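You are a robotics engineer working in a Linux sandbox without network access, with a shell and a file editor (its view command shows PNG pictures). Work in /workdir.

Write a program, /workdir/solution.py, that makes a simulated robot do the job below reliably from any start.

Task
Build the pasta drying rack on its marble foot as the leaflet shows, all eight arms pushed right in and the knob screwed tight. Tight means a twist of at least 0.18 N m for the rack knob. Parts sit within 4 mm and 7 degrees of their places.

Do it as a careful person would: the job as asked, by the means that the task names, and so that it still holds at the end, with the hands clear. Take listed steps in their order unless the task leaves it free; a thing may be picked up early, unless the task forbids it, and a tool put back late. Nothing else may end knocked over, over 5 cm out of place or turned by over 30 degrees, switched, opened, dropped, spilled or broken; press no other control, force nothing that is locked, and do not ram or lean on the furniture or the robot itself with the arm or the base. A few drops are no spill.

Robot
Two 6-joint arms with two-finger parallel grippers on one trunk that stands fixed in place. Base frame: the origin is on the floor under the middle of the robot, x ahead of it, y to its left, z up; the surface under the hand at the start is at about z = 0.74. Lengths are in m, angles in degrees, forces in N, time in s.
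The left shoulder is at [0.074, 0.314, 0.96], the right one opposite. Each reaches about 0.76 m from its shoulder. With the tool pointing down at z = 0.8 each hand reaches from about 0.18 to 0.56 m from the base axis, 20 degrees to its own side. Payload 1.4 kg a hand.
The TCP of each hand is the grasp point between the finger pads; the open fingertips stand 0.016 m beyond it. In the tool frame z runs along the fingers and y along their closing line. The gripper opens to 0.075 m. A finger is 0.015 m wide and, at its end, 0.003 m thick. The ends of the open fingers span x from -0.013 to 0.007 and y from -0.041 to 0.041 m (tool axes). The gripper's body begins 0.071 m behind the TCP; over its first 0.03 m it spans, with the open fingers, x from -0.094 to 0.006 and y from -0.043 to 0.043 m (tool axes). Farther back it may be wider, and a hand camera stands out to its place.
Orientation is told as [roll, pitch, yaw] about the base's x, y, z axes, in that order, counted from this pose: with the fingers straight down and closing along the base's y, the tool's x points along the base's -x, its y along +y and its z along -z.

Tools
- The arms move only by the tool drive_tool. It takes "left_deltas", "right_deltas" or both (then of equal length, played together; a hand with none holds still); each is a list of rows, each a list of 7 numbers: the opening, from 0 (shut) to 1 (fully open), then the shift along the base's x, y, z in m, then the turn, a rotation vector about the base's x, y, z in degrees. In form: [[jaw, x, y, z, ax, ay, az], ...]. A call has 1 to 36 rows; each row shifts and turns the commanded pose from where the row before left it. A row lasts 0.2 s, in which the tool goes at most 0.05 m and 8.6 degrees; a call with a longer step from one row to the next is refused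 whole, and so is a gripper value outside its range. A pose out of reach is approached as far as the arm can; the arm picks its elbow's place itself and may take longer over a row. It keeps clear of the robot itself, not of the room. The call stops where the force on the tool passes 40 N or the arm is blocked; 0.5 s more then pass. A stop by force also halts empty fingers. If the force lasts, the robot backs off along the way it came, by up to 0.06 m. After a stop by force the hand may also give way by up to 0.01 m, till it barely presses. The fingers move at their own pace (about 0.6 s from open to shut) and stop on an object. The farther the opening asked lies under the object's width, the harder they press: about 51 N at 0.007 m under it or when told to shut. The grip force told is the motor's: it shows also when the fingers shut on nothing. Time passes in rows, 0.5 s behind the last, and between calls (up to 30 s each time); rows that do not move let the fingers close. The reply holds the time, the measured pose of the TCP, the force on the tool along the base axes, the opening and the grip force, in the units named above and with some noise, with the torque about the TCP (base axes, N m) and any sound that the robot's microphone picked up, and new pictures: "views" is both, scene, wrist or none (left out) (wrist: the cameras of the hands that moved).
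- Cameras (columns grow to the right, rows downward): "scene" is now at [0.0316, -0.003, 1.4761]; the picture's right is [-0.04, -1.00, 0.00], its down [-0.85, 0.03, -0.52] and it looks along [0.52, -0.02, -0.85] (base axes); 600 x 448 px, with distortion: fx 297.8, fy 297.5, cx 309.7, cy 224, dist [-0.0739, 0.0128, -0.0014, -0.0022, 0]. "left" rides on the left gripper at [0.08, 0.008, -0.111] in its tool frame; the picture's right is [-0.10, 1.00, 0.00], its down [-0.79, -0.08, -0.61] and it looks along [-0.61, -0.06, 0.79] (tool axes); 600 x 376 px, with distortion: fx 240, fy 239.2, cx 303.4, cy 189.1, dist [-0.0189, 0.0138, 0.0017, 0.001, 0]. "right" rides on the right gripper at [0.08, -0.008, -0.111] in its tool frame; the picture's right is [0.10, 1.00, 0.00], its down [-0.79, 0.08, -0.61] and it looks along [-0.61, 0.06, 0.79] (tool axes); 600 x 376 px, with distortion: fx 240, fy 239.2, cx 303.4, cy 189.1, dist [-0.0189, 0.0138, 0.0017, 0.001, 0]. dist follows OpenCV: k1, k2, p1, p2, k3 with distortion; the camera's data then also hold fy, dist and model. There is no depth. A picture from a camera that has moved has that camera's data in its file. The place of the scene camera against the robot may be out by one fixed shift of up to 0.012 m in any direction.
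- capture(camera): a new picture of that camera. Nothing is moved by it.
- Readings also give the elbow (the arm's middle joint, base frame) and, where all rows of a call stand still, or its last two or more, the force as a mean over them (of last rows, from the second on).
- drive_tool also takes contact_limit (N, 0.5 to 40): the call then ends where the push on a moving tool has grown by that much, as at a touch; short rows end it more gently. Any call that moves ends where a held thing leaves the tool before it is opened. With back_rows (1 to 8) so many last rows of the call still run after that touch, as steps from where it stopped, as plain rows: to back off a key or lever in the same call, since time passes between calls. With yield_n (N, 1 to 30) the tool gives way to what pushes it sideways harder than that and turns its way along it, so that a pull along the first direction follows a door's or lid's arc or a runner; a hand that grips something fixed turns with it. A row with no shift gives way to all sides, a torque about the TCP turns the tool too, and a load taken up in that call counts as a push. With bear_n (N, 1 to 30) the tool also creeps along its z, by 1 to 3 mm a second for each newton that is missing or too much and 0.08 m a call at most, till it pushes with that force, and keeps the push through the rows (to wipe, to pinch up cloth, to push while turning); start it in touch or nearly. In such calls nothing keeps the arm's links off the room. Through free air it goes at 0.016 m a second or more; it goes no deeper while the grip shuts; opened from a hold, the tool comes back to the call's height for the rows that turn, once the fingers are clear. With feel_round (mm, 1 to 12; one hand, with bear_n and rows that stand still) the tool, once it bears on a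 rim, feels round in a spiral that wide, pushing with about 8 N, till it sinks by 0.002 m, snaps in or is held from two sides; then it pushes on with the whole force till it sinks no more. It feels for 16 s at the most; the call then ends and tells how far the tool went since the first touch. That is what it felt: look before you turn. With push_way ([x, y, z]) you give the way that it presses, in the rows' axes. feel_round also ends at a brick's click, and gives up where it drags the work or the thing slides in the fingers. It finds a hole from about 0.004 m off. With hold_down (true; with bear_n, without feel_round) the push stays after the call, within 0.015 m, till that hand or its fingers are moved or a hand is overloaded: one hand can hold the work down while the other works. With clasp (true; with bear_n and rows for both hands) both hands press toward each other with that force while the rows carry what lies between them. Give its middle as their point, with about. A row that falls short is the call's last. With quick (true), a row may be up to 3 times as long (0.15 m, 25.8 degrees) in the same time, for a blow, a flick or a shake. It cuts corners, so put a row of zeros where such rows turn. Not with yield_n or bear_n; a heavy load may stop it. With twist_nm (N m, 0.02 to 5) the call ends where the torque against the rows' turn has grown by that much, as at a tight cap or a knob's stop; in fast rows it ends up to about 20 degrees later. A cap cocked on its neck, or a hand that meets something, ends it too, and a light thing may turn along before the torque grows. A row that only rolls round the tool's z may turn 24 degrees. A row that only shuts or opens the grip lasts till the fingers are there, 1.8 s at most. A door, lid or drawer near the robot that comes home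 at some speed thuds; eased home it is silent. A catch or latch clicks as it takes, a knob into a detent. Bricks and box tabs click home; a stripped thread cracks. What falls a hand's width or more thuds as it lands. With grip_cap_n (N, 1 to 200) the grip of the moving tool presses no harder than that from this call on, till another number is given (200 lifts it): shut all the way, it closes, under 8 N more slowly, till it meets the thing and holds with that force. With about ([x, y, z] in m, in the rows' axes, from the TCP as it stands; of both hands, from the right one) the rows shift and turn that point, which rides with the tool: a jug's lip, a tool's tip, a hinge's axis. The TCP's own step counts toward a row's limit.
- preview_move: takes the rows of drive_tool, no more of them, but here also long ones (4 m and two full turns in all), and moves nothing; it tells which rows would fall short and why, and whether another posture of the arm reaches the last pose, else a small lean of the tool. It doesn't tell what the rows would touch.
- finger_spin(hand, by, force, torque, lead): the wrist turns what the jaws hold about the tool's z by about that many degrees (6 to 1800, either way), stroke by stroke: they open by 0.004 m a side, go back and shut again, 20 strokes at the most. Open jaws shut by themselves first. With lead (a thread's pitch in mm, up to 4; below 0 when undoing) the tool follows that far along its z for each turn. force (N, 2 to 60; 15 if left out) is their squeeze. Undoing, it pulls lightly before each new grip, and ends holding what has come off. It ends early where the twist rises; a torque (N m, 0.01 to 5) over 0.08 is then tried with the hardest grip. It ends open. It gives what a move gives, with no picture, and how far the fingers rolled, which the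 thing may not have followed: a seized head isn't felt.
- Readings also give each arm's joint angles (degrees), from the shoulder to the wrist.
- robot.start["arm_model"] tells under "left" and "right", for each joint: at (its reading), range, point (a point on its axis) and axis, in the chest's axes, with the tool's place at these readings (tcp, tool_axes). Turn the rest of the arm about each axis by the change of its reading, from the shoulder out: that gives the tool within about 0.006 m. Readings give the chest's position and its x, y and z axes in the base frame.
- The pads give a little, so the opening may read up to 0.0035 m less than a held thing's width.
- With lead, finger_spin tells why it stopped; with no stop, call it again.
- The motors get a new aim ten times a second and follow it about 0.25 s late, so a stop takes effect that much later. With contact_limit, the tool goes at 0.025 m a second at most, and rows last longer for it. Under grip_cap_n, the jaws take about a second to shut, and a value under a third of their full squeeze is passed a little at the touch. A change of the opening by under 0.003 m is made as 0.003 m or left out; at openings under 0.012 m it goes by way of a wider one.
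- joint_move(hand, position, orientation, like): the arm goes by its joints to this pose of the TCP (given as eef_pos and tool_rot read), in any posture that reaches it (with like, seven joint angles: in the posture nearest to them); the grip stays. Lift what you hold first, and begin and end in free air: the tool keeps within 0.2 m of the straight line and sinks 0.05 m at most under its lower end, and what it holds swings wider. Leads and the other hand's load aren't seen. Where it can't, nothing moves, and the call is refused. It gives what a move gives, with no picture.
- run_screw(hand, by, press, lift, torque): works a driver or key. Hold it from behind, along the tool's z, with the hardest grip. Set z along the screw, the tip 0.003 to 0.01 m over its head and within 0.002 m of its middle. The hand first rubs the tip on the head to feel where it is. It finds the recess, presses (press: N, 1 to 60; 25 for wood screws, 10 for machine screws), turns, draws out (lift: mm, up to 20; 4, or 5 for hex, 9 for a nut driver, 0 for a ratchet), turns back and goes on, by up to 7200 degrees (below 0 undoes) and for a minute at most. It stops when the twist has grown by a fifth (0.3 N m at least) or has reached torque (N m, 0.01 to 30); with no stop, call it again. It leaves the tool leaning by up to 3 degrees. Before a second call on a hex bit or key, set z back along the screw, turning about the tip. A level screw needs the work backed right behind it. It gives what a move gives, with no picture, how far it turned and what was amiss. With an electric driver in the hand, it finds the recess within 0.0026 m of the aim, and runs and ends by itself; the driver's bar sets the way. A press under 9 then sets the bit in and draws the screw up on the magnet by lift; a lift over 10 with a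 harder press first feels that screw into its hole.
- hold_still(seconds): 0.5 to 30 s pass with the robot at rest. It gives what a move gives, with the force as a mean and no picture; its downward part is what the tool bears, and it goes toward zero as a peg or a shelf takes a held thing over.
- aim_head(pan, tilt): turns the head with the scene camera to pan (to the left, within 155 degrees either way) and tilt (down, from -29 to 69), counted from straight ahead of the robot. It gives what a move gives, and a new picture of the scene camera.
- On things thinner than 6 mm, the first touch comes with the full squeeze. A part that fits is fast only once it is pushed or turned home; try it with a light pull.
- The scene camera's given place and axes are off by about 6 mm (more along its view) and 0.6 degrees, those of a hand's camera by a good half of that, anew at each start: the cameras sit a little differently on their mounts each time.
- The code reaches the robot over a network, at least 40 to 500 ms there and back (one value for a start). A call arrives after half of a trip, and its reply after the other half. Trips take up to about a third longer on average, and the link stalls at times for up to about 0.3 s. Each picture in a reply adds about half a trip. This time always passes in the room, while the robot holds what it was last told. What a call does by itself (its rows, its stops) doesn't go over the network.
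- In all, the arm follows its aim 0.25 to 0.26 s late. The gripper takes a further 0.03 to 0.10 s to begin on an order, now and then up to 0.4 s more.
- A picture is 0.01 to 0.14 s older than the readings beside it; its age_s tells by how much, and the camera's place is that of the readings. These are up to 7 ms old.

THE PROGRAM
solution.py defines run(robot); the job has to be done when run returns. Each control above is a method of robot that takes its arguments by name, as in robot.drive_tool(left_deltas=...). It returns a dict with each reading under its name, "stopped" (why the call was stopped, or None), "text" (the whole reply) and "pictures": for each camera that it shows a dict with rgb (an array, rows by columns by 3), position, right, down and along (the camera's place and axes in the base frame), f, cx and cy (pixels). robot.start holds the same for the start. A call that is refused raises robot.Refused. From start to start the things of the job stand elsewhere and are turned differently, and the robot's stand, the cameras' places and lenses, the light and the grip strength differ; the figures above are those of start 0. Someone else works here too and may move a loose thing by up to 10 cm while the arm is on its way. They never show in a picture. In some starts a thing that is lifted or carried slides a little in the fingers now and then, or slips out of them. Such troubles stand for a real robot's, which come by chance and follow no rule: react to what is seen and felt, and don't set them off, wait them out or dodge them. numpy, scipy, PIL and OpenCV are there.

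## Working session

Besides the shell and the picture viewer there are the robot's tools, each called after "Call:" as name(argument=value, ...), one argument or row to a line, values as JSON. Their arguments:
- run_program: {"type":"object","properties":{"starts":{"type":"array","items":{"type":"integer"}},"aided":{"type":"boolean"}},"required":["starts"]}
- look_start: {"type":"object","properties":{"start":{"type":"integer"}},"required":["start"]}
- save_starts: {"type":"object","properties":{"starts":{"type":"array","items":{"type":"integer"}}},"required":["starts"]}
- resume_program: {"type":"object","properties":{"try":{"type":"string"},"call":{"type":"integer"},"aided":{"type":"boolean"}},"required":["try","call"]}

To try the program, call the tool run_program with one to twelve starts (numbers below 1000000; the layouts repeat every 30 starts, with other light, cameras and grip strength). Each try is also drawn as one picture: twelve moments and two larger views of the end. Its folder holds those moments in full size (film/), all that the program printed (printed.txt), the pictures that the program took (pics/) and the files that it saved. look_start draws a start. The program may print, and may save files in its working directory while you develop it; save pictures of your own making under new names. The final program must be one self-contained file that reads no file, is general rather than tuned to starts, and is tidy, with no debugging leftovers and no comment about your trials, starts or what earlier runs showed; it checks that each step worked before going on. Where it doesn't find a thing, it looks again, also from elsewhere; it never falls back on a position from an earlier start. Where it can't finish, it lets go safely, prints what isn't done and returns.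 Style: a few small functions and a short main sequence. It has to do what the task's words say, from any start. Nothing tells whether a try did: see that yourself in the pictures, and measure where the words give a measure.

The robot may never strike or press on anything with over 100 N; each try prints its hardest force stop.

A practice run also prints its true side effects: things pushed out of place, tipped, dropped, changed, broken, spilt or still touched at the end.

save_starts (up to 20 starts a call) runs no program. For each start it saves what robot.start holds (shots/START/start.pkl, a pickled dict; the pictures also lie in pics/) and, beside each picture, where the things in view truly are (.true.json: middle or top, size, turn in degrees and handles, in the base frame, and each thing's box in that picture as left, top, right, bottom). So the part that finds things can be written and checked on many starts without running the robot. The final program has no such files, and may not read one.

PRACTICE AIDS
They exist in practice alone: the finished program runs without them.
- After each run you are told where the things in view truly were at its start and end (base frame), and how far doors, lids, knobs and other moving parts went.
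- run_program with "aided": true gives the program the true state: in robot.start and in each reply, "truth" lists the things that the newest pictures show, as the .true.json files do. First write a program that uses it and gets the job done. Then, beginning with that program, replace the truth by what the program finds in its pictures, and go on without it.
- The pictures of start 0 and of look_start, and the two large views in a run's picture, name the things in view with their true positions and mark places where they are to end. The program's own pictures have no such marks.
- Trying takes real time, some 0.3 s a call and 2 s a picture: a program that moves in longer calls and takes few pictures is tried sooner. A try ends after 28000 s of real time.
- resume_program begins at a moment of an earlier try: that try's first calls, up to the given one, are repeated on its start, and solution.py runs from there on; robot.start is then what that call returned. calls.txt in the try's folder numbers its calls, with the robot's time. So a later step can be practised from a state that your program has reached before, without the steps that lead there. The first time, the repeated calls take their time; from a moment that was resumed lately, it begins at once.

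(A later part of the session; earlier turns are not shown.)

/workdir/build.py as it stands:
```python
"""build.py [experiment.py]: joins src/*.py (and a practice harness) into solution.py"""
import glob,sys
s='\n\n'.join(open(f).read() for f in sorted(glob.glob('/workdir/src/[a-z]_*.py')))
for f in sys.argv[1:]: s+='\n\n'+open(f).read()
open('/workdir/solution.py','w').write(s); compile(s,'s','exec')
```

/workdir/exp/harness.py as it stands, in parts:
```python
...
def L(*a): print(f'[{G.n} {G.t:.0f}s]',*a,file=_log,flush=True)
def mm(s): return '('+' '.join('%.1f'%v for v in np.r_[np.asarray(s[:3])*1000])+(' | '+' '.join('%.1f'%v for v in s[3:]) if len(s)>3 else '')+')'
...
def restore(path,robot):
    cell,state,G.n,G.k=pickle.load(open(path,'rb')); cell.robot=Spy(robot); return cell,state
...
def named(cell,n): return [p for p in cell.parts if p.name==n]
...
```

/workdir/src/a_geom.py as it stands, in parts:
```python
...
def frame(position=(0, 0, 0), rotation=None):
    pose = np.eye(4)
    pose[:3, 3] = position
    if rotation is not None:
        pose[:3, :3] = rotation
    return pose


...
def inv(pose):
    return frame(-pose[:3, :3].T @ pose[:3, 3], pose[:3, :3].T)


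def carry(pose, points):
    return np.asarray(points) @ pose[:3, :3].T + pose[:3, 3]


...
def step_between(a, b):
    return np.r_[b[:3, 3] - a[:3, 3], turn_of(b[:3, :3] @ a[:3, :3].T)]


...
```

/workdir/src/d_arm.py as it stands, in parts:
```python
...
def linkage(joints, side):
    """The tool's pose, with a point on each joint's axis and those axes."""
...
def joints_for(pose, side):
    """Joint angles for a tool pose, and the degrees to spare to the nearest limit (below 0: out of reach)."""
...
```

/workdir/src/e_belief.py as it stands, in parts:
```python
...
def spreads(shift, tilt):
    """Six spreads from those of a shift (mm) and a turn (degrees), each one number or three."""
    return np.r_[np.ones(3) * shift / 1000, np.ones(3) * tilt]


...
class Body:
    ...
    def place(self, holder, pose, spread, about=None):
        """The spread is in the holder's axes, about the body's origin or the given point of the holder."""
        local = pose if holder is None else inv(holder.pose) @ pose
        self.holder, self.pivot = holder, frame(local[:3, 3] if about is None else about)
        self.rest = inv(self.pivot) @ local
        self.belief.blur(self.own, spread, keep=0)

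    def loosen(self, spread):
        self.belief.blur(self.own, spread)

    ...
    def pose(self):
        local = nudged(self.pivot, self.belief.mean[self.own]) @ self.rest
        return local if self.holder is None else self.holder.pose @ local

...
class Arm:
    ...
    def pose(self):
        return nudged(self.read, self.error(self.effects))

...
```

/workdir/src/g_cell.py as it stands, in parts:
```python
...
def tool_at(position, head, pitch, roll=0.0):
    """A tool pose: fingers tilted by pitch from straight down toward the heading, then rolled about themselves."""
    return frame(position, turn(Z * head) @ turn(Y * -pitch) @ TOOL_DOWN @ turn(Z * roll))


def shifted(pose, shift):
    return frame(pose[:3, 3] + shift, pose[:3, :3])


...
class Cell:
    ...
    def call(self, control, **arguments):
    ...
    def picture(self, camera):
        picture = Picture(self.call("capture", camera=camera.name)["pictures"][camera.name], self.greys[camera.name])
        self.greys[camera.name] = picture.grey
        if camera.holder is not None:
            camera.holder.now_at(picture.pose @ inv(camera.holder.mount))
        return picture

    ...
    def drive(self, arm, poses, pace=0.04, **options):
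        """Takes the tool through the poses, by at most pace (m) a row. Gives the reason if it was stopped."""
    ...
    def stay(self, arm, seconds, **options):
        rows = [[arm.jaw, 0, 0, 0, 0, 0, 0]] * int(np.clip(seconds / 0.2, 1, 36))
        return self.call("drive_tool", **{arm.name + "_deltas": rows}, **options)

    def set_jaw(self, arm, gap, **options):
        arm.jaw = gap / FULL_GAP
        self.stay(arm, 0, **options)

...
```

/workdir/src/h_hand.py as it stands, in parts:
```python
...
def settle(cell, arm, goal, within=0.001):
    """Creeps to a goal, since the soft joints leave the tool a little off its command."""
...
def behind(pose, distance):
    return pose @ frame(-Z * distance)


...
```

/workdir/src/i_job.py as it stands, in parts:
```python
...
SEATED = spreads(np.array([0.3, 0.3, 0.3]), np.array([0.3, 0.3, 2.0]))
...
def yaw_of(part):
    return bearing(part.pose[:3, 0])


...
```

View /workdir/tmp/a.png

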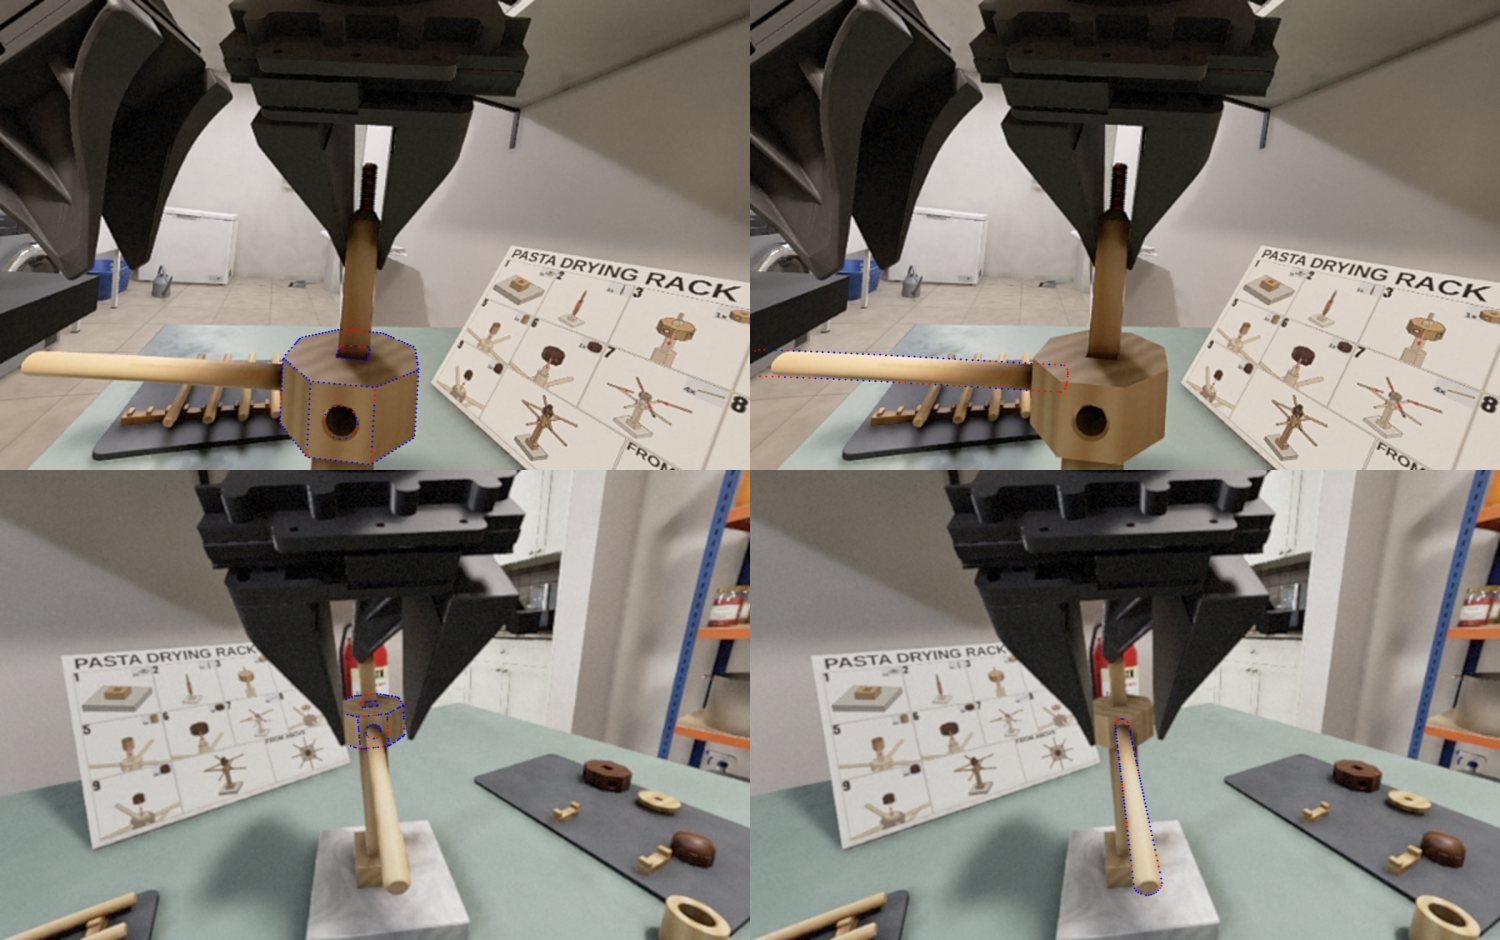

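```bash
cd /workdir; cat > exp/e8.py <<'E'
LIMIT=900
STIFF=np.array([80,80,80,10,10,10.])
def loaded(arm,read,force):
    q=joints_for(read,arm.side)[0]; _,p,a=linkage(q,arm.side)
    return linkage(q+np.degrees(np.cross(a,read[:3,3]-p)@force/STIFF),arm.side)[0]
def main(robot):
    cell,(seat,)=restore('/workdir/runs/016_start146/cp_aim.pkl',robot)
    foot,post,hub=(named(cell,n)[0] for n in('marble foot','rack post','light hub')); R,Lf=cell.right,cell.left
    d=named(cell,'rack arm')[0]; way=(hub.pose@seat)[:3,0]; F=(hub.pose@seat)[:3,:3].T
    cell.drive(Lf,[shifted(Lf.pose,way*0.025)],0.003)
    def look(tag):
        cell.picture(R.camera); t=G.truth; h=[x for x in t if x['name']=='light hub'][0]; a=min([x for x in t if x['name']=='rack arm'],key=lambda x:-x['centre'][2])
        L(tag,h['centre'],a['centre'],'dist %.1f'%(1000*np.linalg.norm(np.subtract(h['centre'],a['centre']))),{k:v for k,v in a.items() if k not in('centre','box')})
    look('in')
    r0={a:a.read for a in cell.arms}
    def go(fs):
        rows={}
        for a,share in((Lf,1),(R,-0.55)):
            P=[loaded(a,r0[a],way*share*k) for k in fs]
            rows[a.name+'_deltas']=[[0,*step_between(u,v).tolist()] for u,v in zip(P,P[1:])]+[[0]*7]*2
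        o=cell.call('drive_tool',**rows); L(fs[-1],F@Lf.force,F@R.force,[l for l in o['text'].split('\n') if l.split(':')[0] not in o])
    go(np.linspace(0,13,12)); look('13')
    go(np.linspace(13,0,12)); look('0')
    cell.drive(Lf,[shifted(Lf.pose,-way*0.012)],0.003); look('pulled')
    cell.drive(Lf,[shifted(Lf.pose,way*0.012)],0.003); look('in')
    r0={a:a.read for a in cell.arms}
    go(np.r_[np.linspace(0,24,6),np.linspace(24,0,6)]); look('hard')
    cell.drive(Lf,[shifted(Lf.pose,-way*0.012)],0.003); look('pulled')
E
python3 build.py exp/harness.py exp/e8.py
```

```text
(no output)
```

Call:
resume_program(
  try="016_start146",
  call=154,
  aided=true,
)

```text
start 146: the program ran to its end; ended at 333 s after 14 calls; force stops 1, the hardest at 40 N; side effects: pasta post is still touched; pasta arm is still touched; picture: runs/018_start146/film.png
truly, at the start (base frame, m): marble foot middle [0.551, -0.082, 0.766], turned -103.0 degrees; rack post middle [0.452, -0.373, 0.772], turned -93.0 degrees; light hub middle [0.582, -0.46, 0.763], turned -93.0 degrees; rack arm middle [0.326, 0.23, 0.764], turned -90.0 degrees; rack arm middle [0.362, 0.23, 0.764], turned -90.0 degrees; rack arm middle [0.402, 0.23, 0.764], turned -90.0 degrees; rack arm middle [0.44, 0.23, 0.764], turned -90.0 degrees; dark hub middle [0.479, -0.519, 0.763], turned -93.0 degrees; rack arm middle [0.478, 0.23, 0.764], turned -90.0 degrees; rack arm middle [0.516, 0.23, 0.764], turned -90.0 degrees; rack arm middle [0.554, 0.231, 0.764], turned -90.0 degrees; rack arm middle [0.592, 0.231, 0.764], turned -90.0 degrees; wooden spacer middle [0.307, -0.292, 0.76], turned 154.0 degrees; wooden washer middle [0.405, -0.505, 0.76], turned 87.0 degrees;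 rack knob middle [0.345, -0.42, 0.763], turned -112.0 degrees; arm board middle [0.458, 0.23, 0.751], turned -90.0 degrees
truly, at the end (base frame, m): marble foot middle [0.507, -0.093, 0.766], turned -21.0 degrees; rack post middle [0.501, -0.089, 0.907], turned -21.0 degrees; light hub middle [0.5, -0.088, 0.945], turned 68.0 degrees; rack arm middle [0.414, -0.052, 0.947], turned -24.0 degrees; rack arm middle [0.362, 0.23, 0.764], turned -90.0 degrees; rack arm middle [0.402, 0.23, 0.764], turned -90.0 degrees; rack arm middle [0.44, 0.23, 0.764], turned -90.0 degrees; dark hub middle [0.479, -0.52, 0.763], turned -93.0 degrees; rack arm middle [0.478, 0.23, 0.764], turned -90.0 degrees; rack arm middle [0.516, 0.23, 0.764], turned -90.0 degrees; rack arm middle [0.554, 0.231, 0.764], turned -90.0 degrees; rack arm middle [0.592, 0.231, 0.764], turned -90.0 degrees; wooden spacer middle [0.307, -0.292, 0.76], turned 154.0 degrees; wooden washer middle [0.405, -0.505, 0.76], turned 87.0 degrees; rack knob middle [0.345, -0.42, 0.763], turned -112.0 degrees; arm board middle [0.458, 0.23, 0.751], turned -90.0 degrees
```

```bash
cd /workdir; cut -c1-420 runs/018_start146/log.txt
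```

```text
[155 314s]     L 11r (23.1 -10.1 0.1 | -0.0 -0.1 -0.0) -> (382.9 -47.7 948.4) F[-4.65, 4.1, -1.85] T[-0.05, -0.07, 0.04] gap 0.0108    
[156 314s] in [0.492, -0.096, 0.942] [0.408, -0.058, 0.943] dist 92.2 {'name': 'rack arm', 'size': [0.16, 0.012, 0.012], 'yaw': -24.0, 'tilt': 11, 'foot_top_z': [0.935, 0.95]}
[157 318s]     L 13r (58.2 -23.6 51.6 | -10.5 -13.4 5.0) -> (389.5 -44.4 953.4) F[-20.32, 9.99, -5.1] T[0.01, 0.11, -0.02] gap 0.0108 R 13r (-40.6 17.6 -4.2 | 2.7 9.4 3.1) -> (488.1 -94.1 1005.1) F[7.45, -7.62, 1.29] T[-0.05, 0.38, -0.35] gap 0.0134    
[157 318s] 13.0 [-22.6   1.   -5.2] [ 9.9 -4.   1.3] []
[158 318s] 13 [0.493, -0.093, 0.942] [0.41, -0.055, 0.944] dist 91.3 {'name': 'rack arm', 'size': [0.16, 0.012, 0.012], 'yaw': -25.0, 'tilt': 11, 'foot_top_z': [0.935, 0.954]}
[159 322s]     L 13r (-58.2 23.6 -51.6 | 10.5 13.4 -5.0) -> (383.1 -47.7 948.9) F[-0.94, 1.54, -0.49] T[-0.03, -0.01, -0.01] gap 0.0108 R 13r (40.6 -17.6 4.2 | -2.7 -9.4 -3.1) -> (493.4 -99.2 1006.9) F[-1.2, 0.41, -2.8] T[0.1, -0.13, -0.4] gap 0.0134    
[159 322s] 0.0 [-1.5  1.  -0.5] [-1.3 -0.1 -2.8] []
[160 322s] 0 [0.494, -0.094, 0.942] [0.41, -0.057, 0.943] dist 91.8 {'name': 'rack arm', 'size': [0.16, 0.012, 0.012], 'yaw': -24.0, 'tilt': 11, 'foot_top_z': [0.935, 0.95]}
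[161 324s]     L 7r (-11.1 4.8 -0.1 | 0.0 0.0 0.0) -> (372.9 -43.3 948.5) F[4.18, -4.63, 1.03] T[0.01, 0.04, -0.04] gap 0.0108    
[162 324s] pulled [0.494, -0.094, 0.942] [0.4, -0.052, 0.942] dist 103.0 {'name': 'rack arm', 'size': [0.16, 0.012, 0.012], 'yaw': -24.0, 'tilt': 11, 'foot_top_z': [0.935, 0.95]}
[163 327s]     L 7r (11.1 -4.8 0.1 | -0.0 -0.0 -0.0) -> (382.6 -46.9 948.8) F[-4.05, 3.95, -1.47] T[0.01, 0.0, 0.04] gap 0.0108    
[164 327s] in [0.493, -0.095, 0.942] [0.408, -0.057, 0.943] dist 93.1 {'name': 'rack arm', 'size': [0.16, 0.012, 0.012], 'yaw': -24.0, 'tilt': 11, 'foot_top_z': [0.935, 0.95]}
[165 330s]     L 13r (0.0 0.0 0.0 | -0.0 0.0 -0.0) -> (392.1 -43.4 955.2) F[-1.7, 1.7, -1.0] T[-0.03, -0.02, -0.06] gap 0.0108 R 13r (0.0 0.0 0.0 | -0.0 0.0 0.0) -> (498.8 -92.5 1006.3) F[0.5, -0.2, -3.1] T[0.2, 0.2, -0.02] gap 0.0134   stopped in row 6 (left hand): the force on the tool passed its limit at 40 N (the readings are from after the stop); the commanded pose is now the measured one 
[165 330s] 0.0 [-2.2  0.9 -1. ] [ 0.5  0.  -3.1] []
[166 330s] hard [0.502, -0.09, 0.944] [0.417, -0.054, 0.948] dist 92.4 {'name': 'rack arm', 'size': [0.16, 0.012, 0.012], 'yaw': -24.0, 'tilt': 12, 'foot_top_z': [0.936, 0.959]}
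[167 332s]     L 7r (-11.1 4.8 -0.1 | 0.0 0.0 0.0) -> (386.8 -43.0 954.8) F[7.78, -7.3, -2.95] T[-0.02, 0.09, -0.12] gap 0.0108    
[168 332s] pulled [0.5, -0.088, 0.945] [0.414, -0.052, 0.947] dist 93.3 {'name': 'rack arm', 'size': [0.16, 0.012, 0.012], 'yaw': -24.0, 'tilt': 12, 'foot_top_z': [0.937, 0.957]}
```

```bash
cd /workdir; cat > exp/e9.py <<'E'
LIMIT=900
def main(robot):
    cell,(seat,)=restore('/workdir/runs/016_start146/cp_aim.pkl',robot)
    foot,post,hub=(named(cell,n)[0] for n in('marble foot','rack post','light hub')); R,Lf=cell.right,cell.left
    d=named(cell,'rack arm')[0]
    def look(tag):
        cell.picture(R.camera); t=G.truth; h=[x for x in t if x['name']=='light hub'][0]; a=min([x for x in t if x['name']=='rack arm'],key=lambda x:-x['centre'][2])
        L(tag,h['centre'],h['tilt'],h['yaw'],a['centre'],'dist %.1f'%(1000*np.linalg.norm(np.subtract(h['centre'],a['centre']))),a['yaw'],a['foot_top_z'])
    cell.set_jaw(Lf,0.04); cell.set_jaw(R,0.045); cell.stay(R,1); look('free')
    foot.loosen(spreads(np.array([8,8,0]),np.array([0,0,4]))); post.loosen(SEATED*2); hub.loosen(SEATED*3)
    cell.look(R.camera,post,hub); cell.look(Lf.camera,foot,post,hub)
    grip=inv(d.pose)@Lf.pose
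    d.place(hub,hub.pose@seat@frame(-X*0.002),spreads(1.5,1.5)); cell.look(R.camera,hub,d); cell.look(Lf.camera,d)
    L('in hub',mm(step_between(seat,inv(hub.pose)@d.pose)))
    settle(cell,R,behind(tool_at(carry(post.pose,Z*0.245),yaw_of(post)+90,50),0.003)); cell.set_jaw(R,0); look('held')
    cell.look(R.camera,hub,d)
    settle(cell,Lf,d.pose@grip); cell.set_jaw(Lf,0); look('gripped'); way=d.pose[:3,0]
    for k in range(3):
        cell.drive(Lf,[shifted(Lf.pose,-way*0.006)],0.003); look('pulled')
E
python3 build.py exp/harness.py exp/e9.py
```

```text
(no output)
```

Call:
resume_program(
  try="018_start146",
  call=166,
  aided=true,
)

```text
start 146: the program ran to its end; ended at 355 s after 23 calls; force stops 1, the hardest at 40 N; side effects: pasta post is still touched; pasta arm is still touched; picture: runs/019_start146/film.png
truly, at the start (base frame, m): marble foot middle [0.551, -0.082, 0.766], turned -103.0 degrees; rack post middle [0.452, -0.373, 0.772], turned -93.0 degrees; light hub middle [0.582, -0.46, 0.763], turned -93.0 degrees; rack arm middle [0.326, 0.23, 0.764], turned -90.0 degrees; rack arm middle [0.362, 0.23, 0.764], turned -90.0 degrees; rack arm middle [0.402, 0.23, 0.764], turned -90.0 degrees; rack arm middle [0.44, 0.23, 0.764], turned -90.0 degrees; dark hub middle [0.479, -0.519, 0.763], turned -93.0 degrees; rack arm middle [0.478, 0.23, 0.764], turned -90.0 degrees; rack arm middle [0.516, 0.23, 0.764], turned -90.0 degrees; rack arm middle [0.554, 0.231, 0.764], turned -90.0 degrees; rack arm middle [0.592, 0.231, 0.764], turned -90.0 degrees; wooden spacer middle [0.307, -0.292, 0.76], turned 154.0 degrees; wooden washer middle [0.405, -0.505, 0.76], turned 87.0 degrees; rack knob middle [0.345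, -0.42, 0.763], turned -112.0 degrees; arm board middle [0.458, 0.23, 0.751], turned -90.0 degrees
truly, at the end (base frame, m): marble foot middle [0.51, -0.095, 0.766], turned -22.0 degrees; rack post middle [0.507, -0.094, 0.907], turned -23.0 degrees; light hub middle [0.506, -0.093, 0.942], turned 67.0 degrees; rack arm middle [0.41, -0.052, 0.936], turned -23.0 degrees; rack arm middle [0.362, 0.23, 0.764], turned -90.0 degrees; rack arm middle [0.402, 0.23, 0.764], turned -90.0 degrees; rack arm middle [0.44, 0.23, 0.764], turned -90.0 degrees; dark hub middle [0.479, -0.52, 0.763], turned -93.0 degrees; rack arm middle [0.478, 0.23, 0.764], turned -90.0 degrees; rack arm middle [0.554, 0.231, 0.764], turned -90.0 degrees; rack arm middle [0.592, 0.231, 0.764], turned -90.0 degrees; wooden spacer middle [0.307, -0.292, 0.76], turned 154.0 degrees; wooden washer middle [0.405, -0.505, 0.76], turned 87.0 degrees; rack knob middle [0.345, -0.42, 0.763], turned -112.0 degrees; arm board middle [0.458, 0.23, 0.751], turned -90.0 degrees; leaflet middle [0.869, 0.035, 0.873], turned -82.0 degrees
```

```bash
cd /workdir; cut -c1-220 runs/019_start146/log.txt
```

```text
[155 331s]     L 1r (0.0 0.0 0.0 | 0.0 0.0 0.0) -> (394.7 -44.1 956.2) F[1.41, -1.76, 1.06] T[0.02, 0.06, -0.08] gap 0.0398    
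[156 332s]     R 1r (0.0 0.0 0.0 | 0.0 0.0 0.0) -> (491.4 -91.8 1004.5) F[-2.52, -1.01, -1.97] T[-0.03, -0.1, -0.01] gap 0.0454    
[157 334s]     R 5r (0.0 0.0 0.0 | 0.0 0.0 0.0) -> (491.4 -91.8 1004.6) F[-1.71, -0.62, -1.2] T[-0.02, -0.06, -0.07] gap 0.0454    
[158 334s] free [0.506, -0.094, 0.943] 3 68.0 [0.421, -0.058, 0.934] dist 92.7 -23.0 [0.919, 0.949]
[159 334s] #120 right sees rack post: True q0.75 n106 |x|2.3 step (15.9 -1.1 -0.4 | -0.3 -0.5 3.2) est-true (1.1 2.5 -0.3) yaw -22.0 tilt 1
[159 334s] #121 right sees light hub: True q0.83 n198 |x|2.4 step (1.2 1.6 0.8 | -0.6 -2.0 -0.5) est-true (2.8 4.2 0.2) yaw 68.0 tilt 3
[160 334s] #122 left sees marble foot: True q0.75 n214 |x|1.7 step (2.1 0.9 -0.2 | -0.0 -0.1 3.8) est-true (1.4 5.2 0.4) yaw -22.0 tilt 0
[160 334s] #123 left sees rack post: True q0.73 n106 |x|0.7 step (0.3 0.1 0.3 | -0.0 -0.0 -0.7) est-true (3.0 4.5 0.0) yaw -22.0 tilt 1
[160 334s] #124 left sees light hub: True q0.81 n119 |x|0.8 step (0.0 0.5 0.1 | -0.1 -0.2 -0.1) est-true (3.3 4.7 0.5) yaw 68.0 tilt 3
[161 334s] #125 right sees light hub: True q0.85 n206 |x|0.3 step (-0.0 -0.0 0.1 | -0.0 -0.1 0.0) est-true (3.3 4.7 0.5) yaw 68.0 tilt 3
[161 334s] #126 right sees rack arm: True q0.92 n89 |x|2.8 step (1.8 0.2 -2.9 | -0.9 -2.5 -1.0) est-true (4.3 1.8 2.5) yaw -23.0 tilt 13
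[162 334s] #127 left sees rack arm: True q0.78 n87 |x|2.1 step (-1.9 2.2 -1.2 | -0.2 -0.4 -0.6) est-true (2.6 3.9 1.5) yaw -23.0 tilt 13
[162 334s] in hub (1.6 2.8 -3.3 | -2.8 0.1 -1.3)
[163 339s]     R 4r (14.0 -7.6 2.1 | 1.3 1.5 -2.6) -> (502.5 -98.2 1007.8) F[-5.53, -0.73, -1.92] T[0.02, -0.05, 0.03] gap 0.0454    
[164 340s]     R 3r (1.3 -1.2 -0.7 | -0.3 0.1 -0.3) -> (503.9 -99.0 1006.8) F[-5.18, -0.54, -1.92] T[0.01, 0.0, 0.04] gap 0.0454    
[165 342s]     R 1r (0.0 0.0 0.0 | 0.0 0.0 0.0) -> (506.5 -99.8 1006.2) F[0.16, 0.25, 0.32] T[-0.11, -0.02, 0.03] gap 0.0134    
[166 342s] held [0.507, -0.094, 0.943] 3 67.0 [0.422, -0.056, 0.935] dist 93.5 -24.0 [0.92, 0.949]
[167 342s] #128 right sees light hub: True q0.77 n201 |x|2.0 step (0.8 -1.5 -0.4 | 0.1 0.0 -0.1) est-true (2.3 4.5 0.4) yaw 67.0 tilt 3
[167 342s] #129 right sees rack arm: True q0.57 n91 |x|1.8 step (-0.1 0.3 0.7 | 0.0 0.2 -0.1) est-true (1.6 1.7 0.7) yaw -24.0 tilt 12
[168 344s]     L 5r (0.8 -4.1 -18.6 | -1.8 -5.5 0.1) -> (397.7 -47.7 937.8) F[2.89, -3.08, 0.72] T[-0.03, 0.0, -0.02] gap 0.0398    
[169 346s]     L 3r (-1.6 -0.4 -0.3 | 0.3 -0.1 -0.2) -> (395.9 -49.0 937.5) F[3.44, -3.63, 0.84] T[-0.01, 0.01, 0.0] gap 0.0398    
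[170 347s]     L 1r (0.0 0.0 0.0 | 0.0 0.0 0.0) -> (395.7 -49.0 937.5) F[0.21, 0.22, 0.23] T[-0.03, 0.01, -0.01] gap 0.0108    
[171 347s] gripped [0.507, -0.094, 0.943] 3 67.0 [0.422, -0.057, 0.935] dist 93.0 -23.0 [0.92, 0.949]
[172 349s]     L 5r (-5.5 2.3 -0.6 | 0.0 0.0 0.0) -> (393.6 -49.4 938.8) F[7.84, -5.99, 0.16] T[0.01, 0.18, -0.08] gap 0.0108    
[173 349s] pulled [0.506, -0.093, 0.943] 2 67.0 [0.421, -0.057, 0.936] dist 92.6 -23.0 [0.921, 0.95]
[174 352s]     L 5r (-5.5 2.3 -0.6 | 0.0 0.0 0.0) -> (392.0 -49.1 940.3) F[7.46, -5.53, -1.61] T[-0.02, 0.1, -0.08] gap 0.0108    
[175 352s] pulled [0.506, -0.093, 0.944] 2 67.0 [0.419, -0.057, 0.937] dist 94.4 -23.0 [0.923, 0.951]
[176 354s]     L 5r (-5.5 2.3 -0.6 | 0.0 0.0 0.0) -> (383.0 -44.3 939.1) F[3.79, -4.26, 0.47] T[-0.05, -0.11, -0.03] gap 0.0108    
[177 354s] pulled [0.506, -0.093, 0.942] 1 67.0 [0.41, -0.052, 0.936] dist 104.6 -23.0 [0.924, 0.949]
```

```bash
cd /workdir; python3 - <<'E'
s=open('exp/e8.py').read()
s=s[:s.index("    go(np.linspace(0,13,12))")].replace("-0.55","-0.66")
s+='''    for f in (4,20,21):
        r0={a:a.read for a in cell.arms}
        go(np.r_[np.linspace(0,f,6),f,np.linspace(f,0,6)]); look('pushed %d'%f)
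        for k in range(3):
            cell.drive(Lf,[shifted(Lf.pose,-way*0.003)],0.003); look('pulled')
        cell.drive(Lf,[shifted(Lf.pose,way*0.009)],0.003); look('in')
'''
open('exp/e8.py','w').write(s)
E
python3 build.py exp/harness.py exp/e8.py
```

```text
(no output)
```

Call:
resume_program(
  try="016_start146",
  call=154,
  aided=true,
)

```text
start 146: the program ran to its end; ended at 350 s after 32 calls; force stops 2, the hardest at 40 N; side effects: pasta post is still touched; pasta arm is still touched; picture: runs/020_start146/film.png
truly, at the start (base frame, m): marble foot middle [0.551, -0.082, 0.766], turned -103.0 degrees; rack post middle [0.452, -0.373, 0.772], turned -93.0 degrees; light hub middle [0.582, -0.46, 0.763], turned -93.0 degrees; rack arm middle [0.326, 0.23, 0.764], turned -90.0 degrees; rack arm middle [0.362, 0.23, 0.764], turned -90.0 degrees; rack arm middle [0.402, 0.23, 0.764], turned -90.0 degrees; rack arm middle [0.44, 0.23, 0.764], turned -90.0 degrees; dark hub middle [0.479, -0.519, 0.763], turned -93.0 degrees; rack arm middle [0.478, 0.23, 0.764], turned -90.0 degrees; rack arm middle [0.516, 0.23, 0.764], turned -90.0 degrees; rack arm middle [0.554, 0.231, 0.764], turned -90.0 degrees; rack arm middle [0.592, 0.231, 0.764], turned -90.0 degrees; wooden spacer middle [0.307, -0.292, 0.76], turned 154.0 degrees; wooden washer middle [0.405, -0.505, 0.76], turned 87.0 degrees; rack knob middle [0.345, -0.42, 0.763], turned -112.0 degrees; arm board middle [0.458, 0.23, 0.751], turned -90.0 degrees
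truly, at the end (base frame, m): marble foot middle [0.506, -0.091, 0.766], turned -21.0 degrees; rack post middle [0.5, -0.084, 0.908], turned -21.0 degrees; light hub middle [0.499, -0.081, 0.945], turned 69.0 degrees; rack arm middle [0.414, -0.045, 0.948], turned -23.0 degrees; rack arm middle [0.362, 0.23, 0.764], turned -90.0 degrees; rack arm middle [0.402, 0.23, 0.764], turned -90.0 degrees; rack arm middle [0.44, 0.23, 0.764], turned -90.0 degrees; dark hub middle [0.479, -0.52, 0.763], turned -93.0 degrees; rack arm middle [0.478, 0.23, 0.764], turned -90.0 degrees; rack arm middle [0.516, 0.23, 0.764], turned -90.0 degrees; rack arm middle [0.554, 0.231, 0.764], turned -90.0 degrees; rack arm middle [0.592, 0.231, 0.764], turned -90.0 degrees; wooden spacer middle [0.307, -0.292, 0.76], turned 154.0 degrees; wooden washer middle [0.405, -0.505, 0.76], turned 87.0 degrees; rack knob middle [0.345, -0.42, 0.763], turned -112.0 degrees; arm board middle [0.458, 0.23, 0.751], turned -90.0 degrees
```

```bash
cd /workdir; cut -c1-330 runs/020_start146/log.txt | sed "s/{'name.*'yaw'/ /"
```

```text
[155 314s]     L 11r (23.1 -10.1 0.1 | -0.0 -0.1 -0.0) -> (382.9 -47.6 948.4) F[-4.45, 3.99, -1.98] T[-0.05, -0.05, 0.04] gap 0.0108    
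[156 314s] in [0.492, -0.096, 0.942] [0.408, -0.058, 0.943] dist 92.2  : -24.0, 'tilt': 11, 'foot_top_z': [0.935, 0.95]}
[157 318s]     L 14r (0.0 0.0 0.0 | -0.0 -0.0 0.0) -> (382.4 -47.5 948.3) F[-1.07, 1.0, 0.11] T[-0.05, 0.03, -0.01] gap 0.0108 R 14r (0.0 0.0 0.0 | -0.0 -0.0 -0.0) -> (491.8 -99.5 1006.6) F[-2.47, -0.62, 0.14] T[0.07, -0.08, -0.5] gap 0.0135    
[157 318s] 0.0 [-1.4  0.5  0.1] [-2.  -1.6  0.1] []
[158 318s] pushed 4 [0.492, -0.095, 0.942] [0.408, -0.057, 0.942] dist 92.2  : -24.0, 'tilt': 11, 'foot_top_z': [0.935, 0.95]}
[159 320s]     L 4r (-2.8 1.2 -0.0 | 0.0 0.0 0.0) -> (381.0 -47.4 948.3) F[3.69, -4.22, 0.65] T[-0.01, 0.05, -0.02] gap 0.0108    
[160 320s] pulled [0.492, -0.095, 0.942] [0.408, -0.056, 0.942] dist 92.6  : -24.0, 'tilt': 11, 'foot_top_z': [0.935, 0.949]}
[161 322s]     L 4r (-2.8 1.2 -0.0 | 0.0 0.0 0.0) -> (378.3 -46.1 948.7) F[3.62, -3.89, 0.29] T[-0.06, 0.05, -0.05] gap 0.0108    
[162 322s] pulled [0.492, -0.095, 0.942] [0.405, -0.055, 0.942] dist 95.8  : -25.0, 'tilt': 11, 'foot_top_z': [0.935, 0.95]}
[163 324s]     L 4r (-2.8 1.2 -0.0 | 0.0 0.0 0.0) -> (375.6 -44.8 948.7) F[3.36, -3.45, 0.33] T[0.04, 0.0, -0.03] gap 0.0108    
[164 324s] pulled [0.492, -0.095, 0.942] [0.403, -0.054, 0.942] dist 98.0  : -25.0, 'tilt': 11, 'foot_top_z': [0.935, 0.95]}
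[165 327s]     L 6r (8.3 -3.6 0.0 | -0.0 -0.0 -0.0) -> (382.5 -47.8 948.7) F[-3.29, 3.56, -1.5] T[-0.07, -0.04, 0.02] gap 0.0108    
[166 327s] in [0.492, -0.096, 0.942] [0.408, -0.058, 0.943] dist 92.2  : -24.0, 'tilt': 11, 'foot_top_z': [0.935, 0.95]}
[167 330s]     L 14r (0.0 0.0 0.0 | 0.0 0.0 0.0) -> (387.6 -40.4 951.9) F[1.9, -3.7, 2.0] T[0.02, 0.06, -0.07] gap 0.0108 R 14r (0.0 0.0 0.0 | 0.0 -0.0 0.0) -> (494.4 -90.7 1006.4) F[-5.2, -1.6, -3.8] T[0.21, 0.14, -0.11] gap 0.0134   stopped in row 7 (left hand): the force on the tool passed its limit at 40 N (the readings are 
[167 330s] 0.0 [ 3.2 -2.6  2. ] [-4.1 -3.6 -3.8] []
[168 330s] pushed 20 [0.497, -0.088, 0.943] [0.412, -0.051, 0.945] dist 92.7  : -24.0, 'tilt': 12, 'foot_top_z': [0.935, 0.954]}
[169 332s]     L 4r (-2.8 1.2 -0.0 | 0.0 0.0 0.0) -> (387.4 -40.9 951.6) F[3.2, -3.7, -0.09] T[0.04, 0.13, -0.12] gap 0.0108    
[170 332s] pulled [0.497, -0.088, 0.943] [0.412, -0.051, 0.945] dist 92.7  : -24.0, 'tilt': 12, 'foot_top_z': [0.936, 0.954]}
[171 334s]     L 4r (-2.8 1.2 -0.0 | 0.0 0.0 0.0) -> (385.5 -41.1 952.0) F[4.38, -4.77, 0.1] T[-0.01, 0.13, -0.12] gap 0.0108    
[172 334s] pulled [0.497, -0.087, 0.944] [0.412, -0.05, 0.945] dist 92.7  : -24.0, 'tilt': 12, 'foot_top_z': [0.936, 0.953]}
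[173 336s]     L 4r (-2.8 1.2 -0.0 | 0.0 0.0 0.0) -> (382.6 -40.0 952.2) F[4.84, -5.5, -0.85] T[0.03, 0.09, -0.1] gap 0.0108    
[174 336s] pulled [0.497, -0.087, 0.944] [0.409, -0.049, 0.945] dist 95.9  : -24.0, 'tilt': 12, 'foot_top_z': [0.937, 0.953]}
[175 338s]     L 6r (8.3 -3.6 0.0 | -0.0 -0.0 -0.0) -> (387.7 -40.4 952.4) F[-5.91, 4.48, -2.38] T[0.04, 0.1, -0.04] gap 0.0108    
[176 338s] in [0.497, -0.087, 0.944] [0.412, -0.051, 0.946] dist 92.3  : -24.0, 'tilt': 12, 'foot_top_z': [0.936, 0.955]}
[177 341s]     L 14r (0.0 0.0 0.0 | -0.0 -0.0 -0.0) -> (390.3 -34.7 955.4) F[-5.2, 4.3, -1.2] T[-0.15, -0.21, -0.06] gap 0.0108 R 14r (0.0 0.0 0.0 | 0.0 0.0 -0.0) -> (497.0 -82.2 1006.2) F[5.0, -2.8, 1.2] T[0.2, 0.46, 0.26] gap 0.0137   stopped in row 6 (left hand): the force on the tool passed its limit at 40 N (the readings ar
[177 341s] 0.0 [-6.5  1.9 -1.2] [ 5.7 -0.6  1.2] []
[178 341s] pushed 21 [0.5, -0.081, 0.944] [0.415, -0.045, 0.948] dist 92.4  : -24.0, 'tilt': 13, 'foot_top_z': [0.936, 0.96]}
[179 343s]     L 4r (-2.8 1.2 -0.0 | 0.0 0.0 0.0) -> (389.9 -35.1 954.9) F[2.51, -4.66, 0.23] T[-0.01, -0.09, -0.08] gap 0.0108    
[180 343s] pulled [0.5, -0.081, 0.944] [0.415, -0.045, 0.947] dist 92.4  : -24.0, 'tilt': 13, 'foot_top_z': [0.936, 0.958]}
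[181 345s]     L 4r (-2.8 1.2 -0.0 | 0.0 0.0 0.0) -> (389.0 -35.1 954.8) F[5.21, -6.04, -1.06] T[0.0, 0.06, -0.11] gap 0.0108    
[182 345s] pulled [0.499, -0.081, 0.944] [0.414, -0.045, 0.947] dist 92.4  : -23.0, 'tilt': 13, 'foot_top_z': [0.936, 0.957]}
[183 347s]     L 4r (-2.8 1.2 -0.0 | 0.0 0.0 0.0) -> (388.0 -35.6 954.4) F[5.3, -6.02, -1.9] T[-0.08, -0.01, -0.12] gap 0.0108    
[184 347s] pulled [0.499, -0.081, 0.945] [0.414, -0.045, 0.947] dist 92.3  : -23.0, 'tilt': 13, 'foot_top_z': [0.937, 0.956]}
[185 350s]     L 6r (8.3 -3.6 0.0 | -0.0 -0.0 -0.0) -> (389.7 -34.7 955.5) F[-7.25, 4.19, -1.59] T[0.05, -0.1, -0.08] gap 0.0108    
[186 350s] in [0.499, -0.081, 0.945] [0.414, -0.045, 0.948] dist 92.4  : -23.0, 'tilt': 13, 'foot_top_z': [0.937, 0.96]}
```

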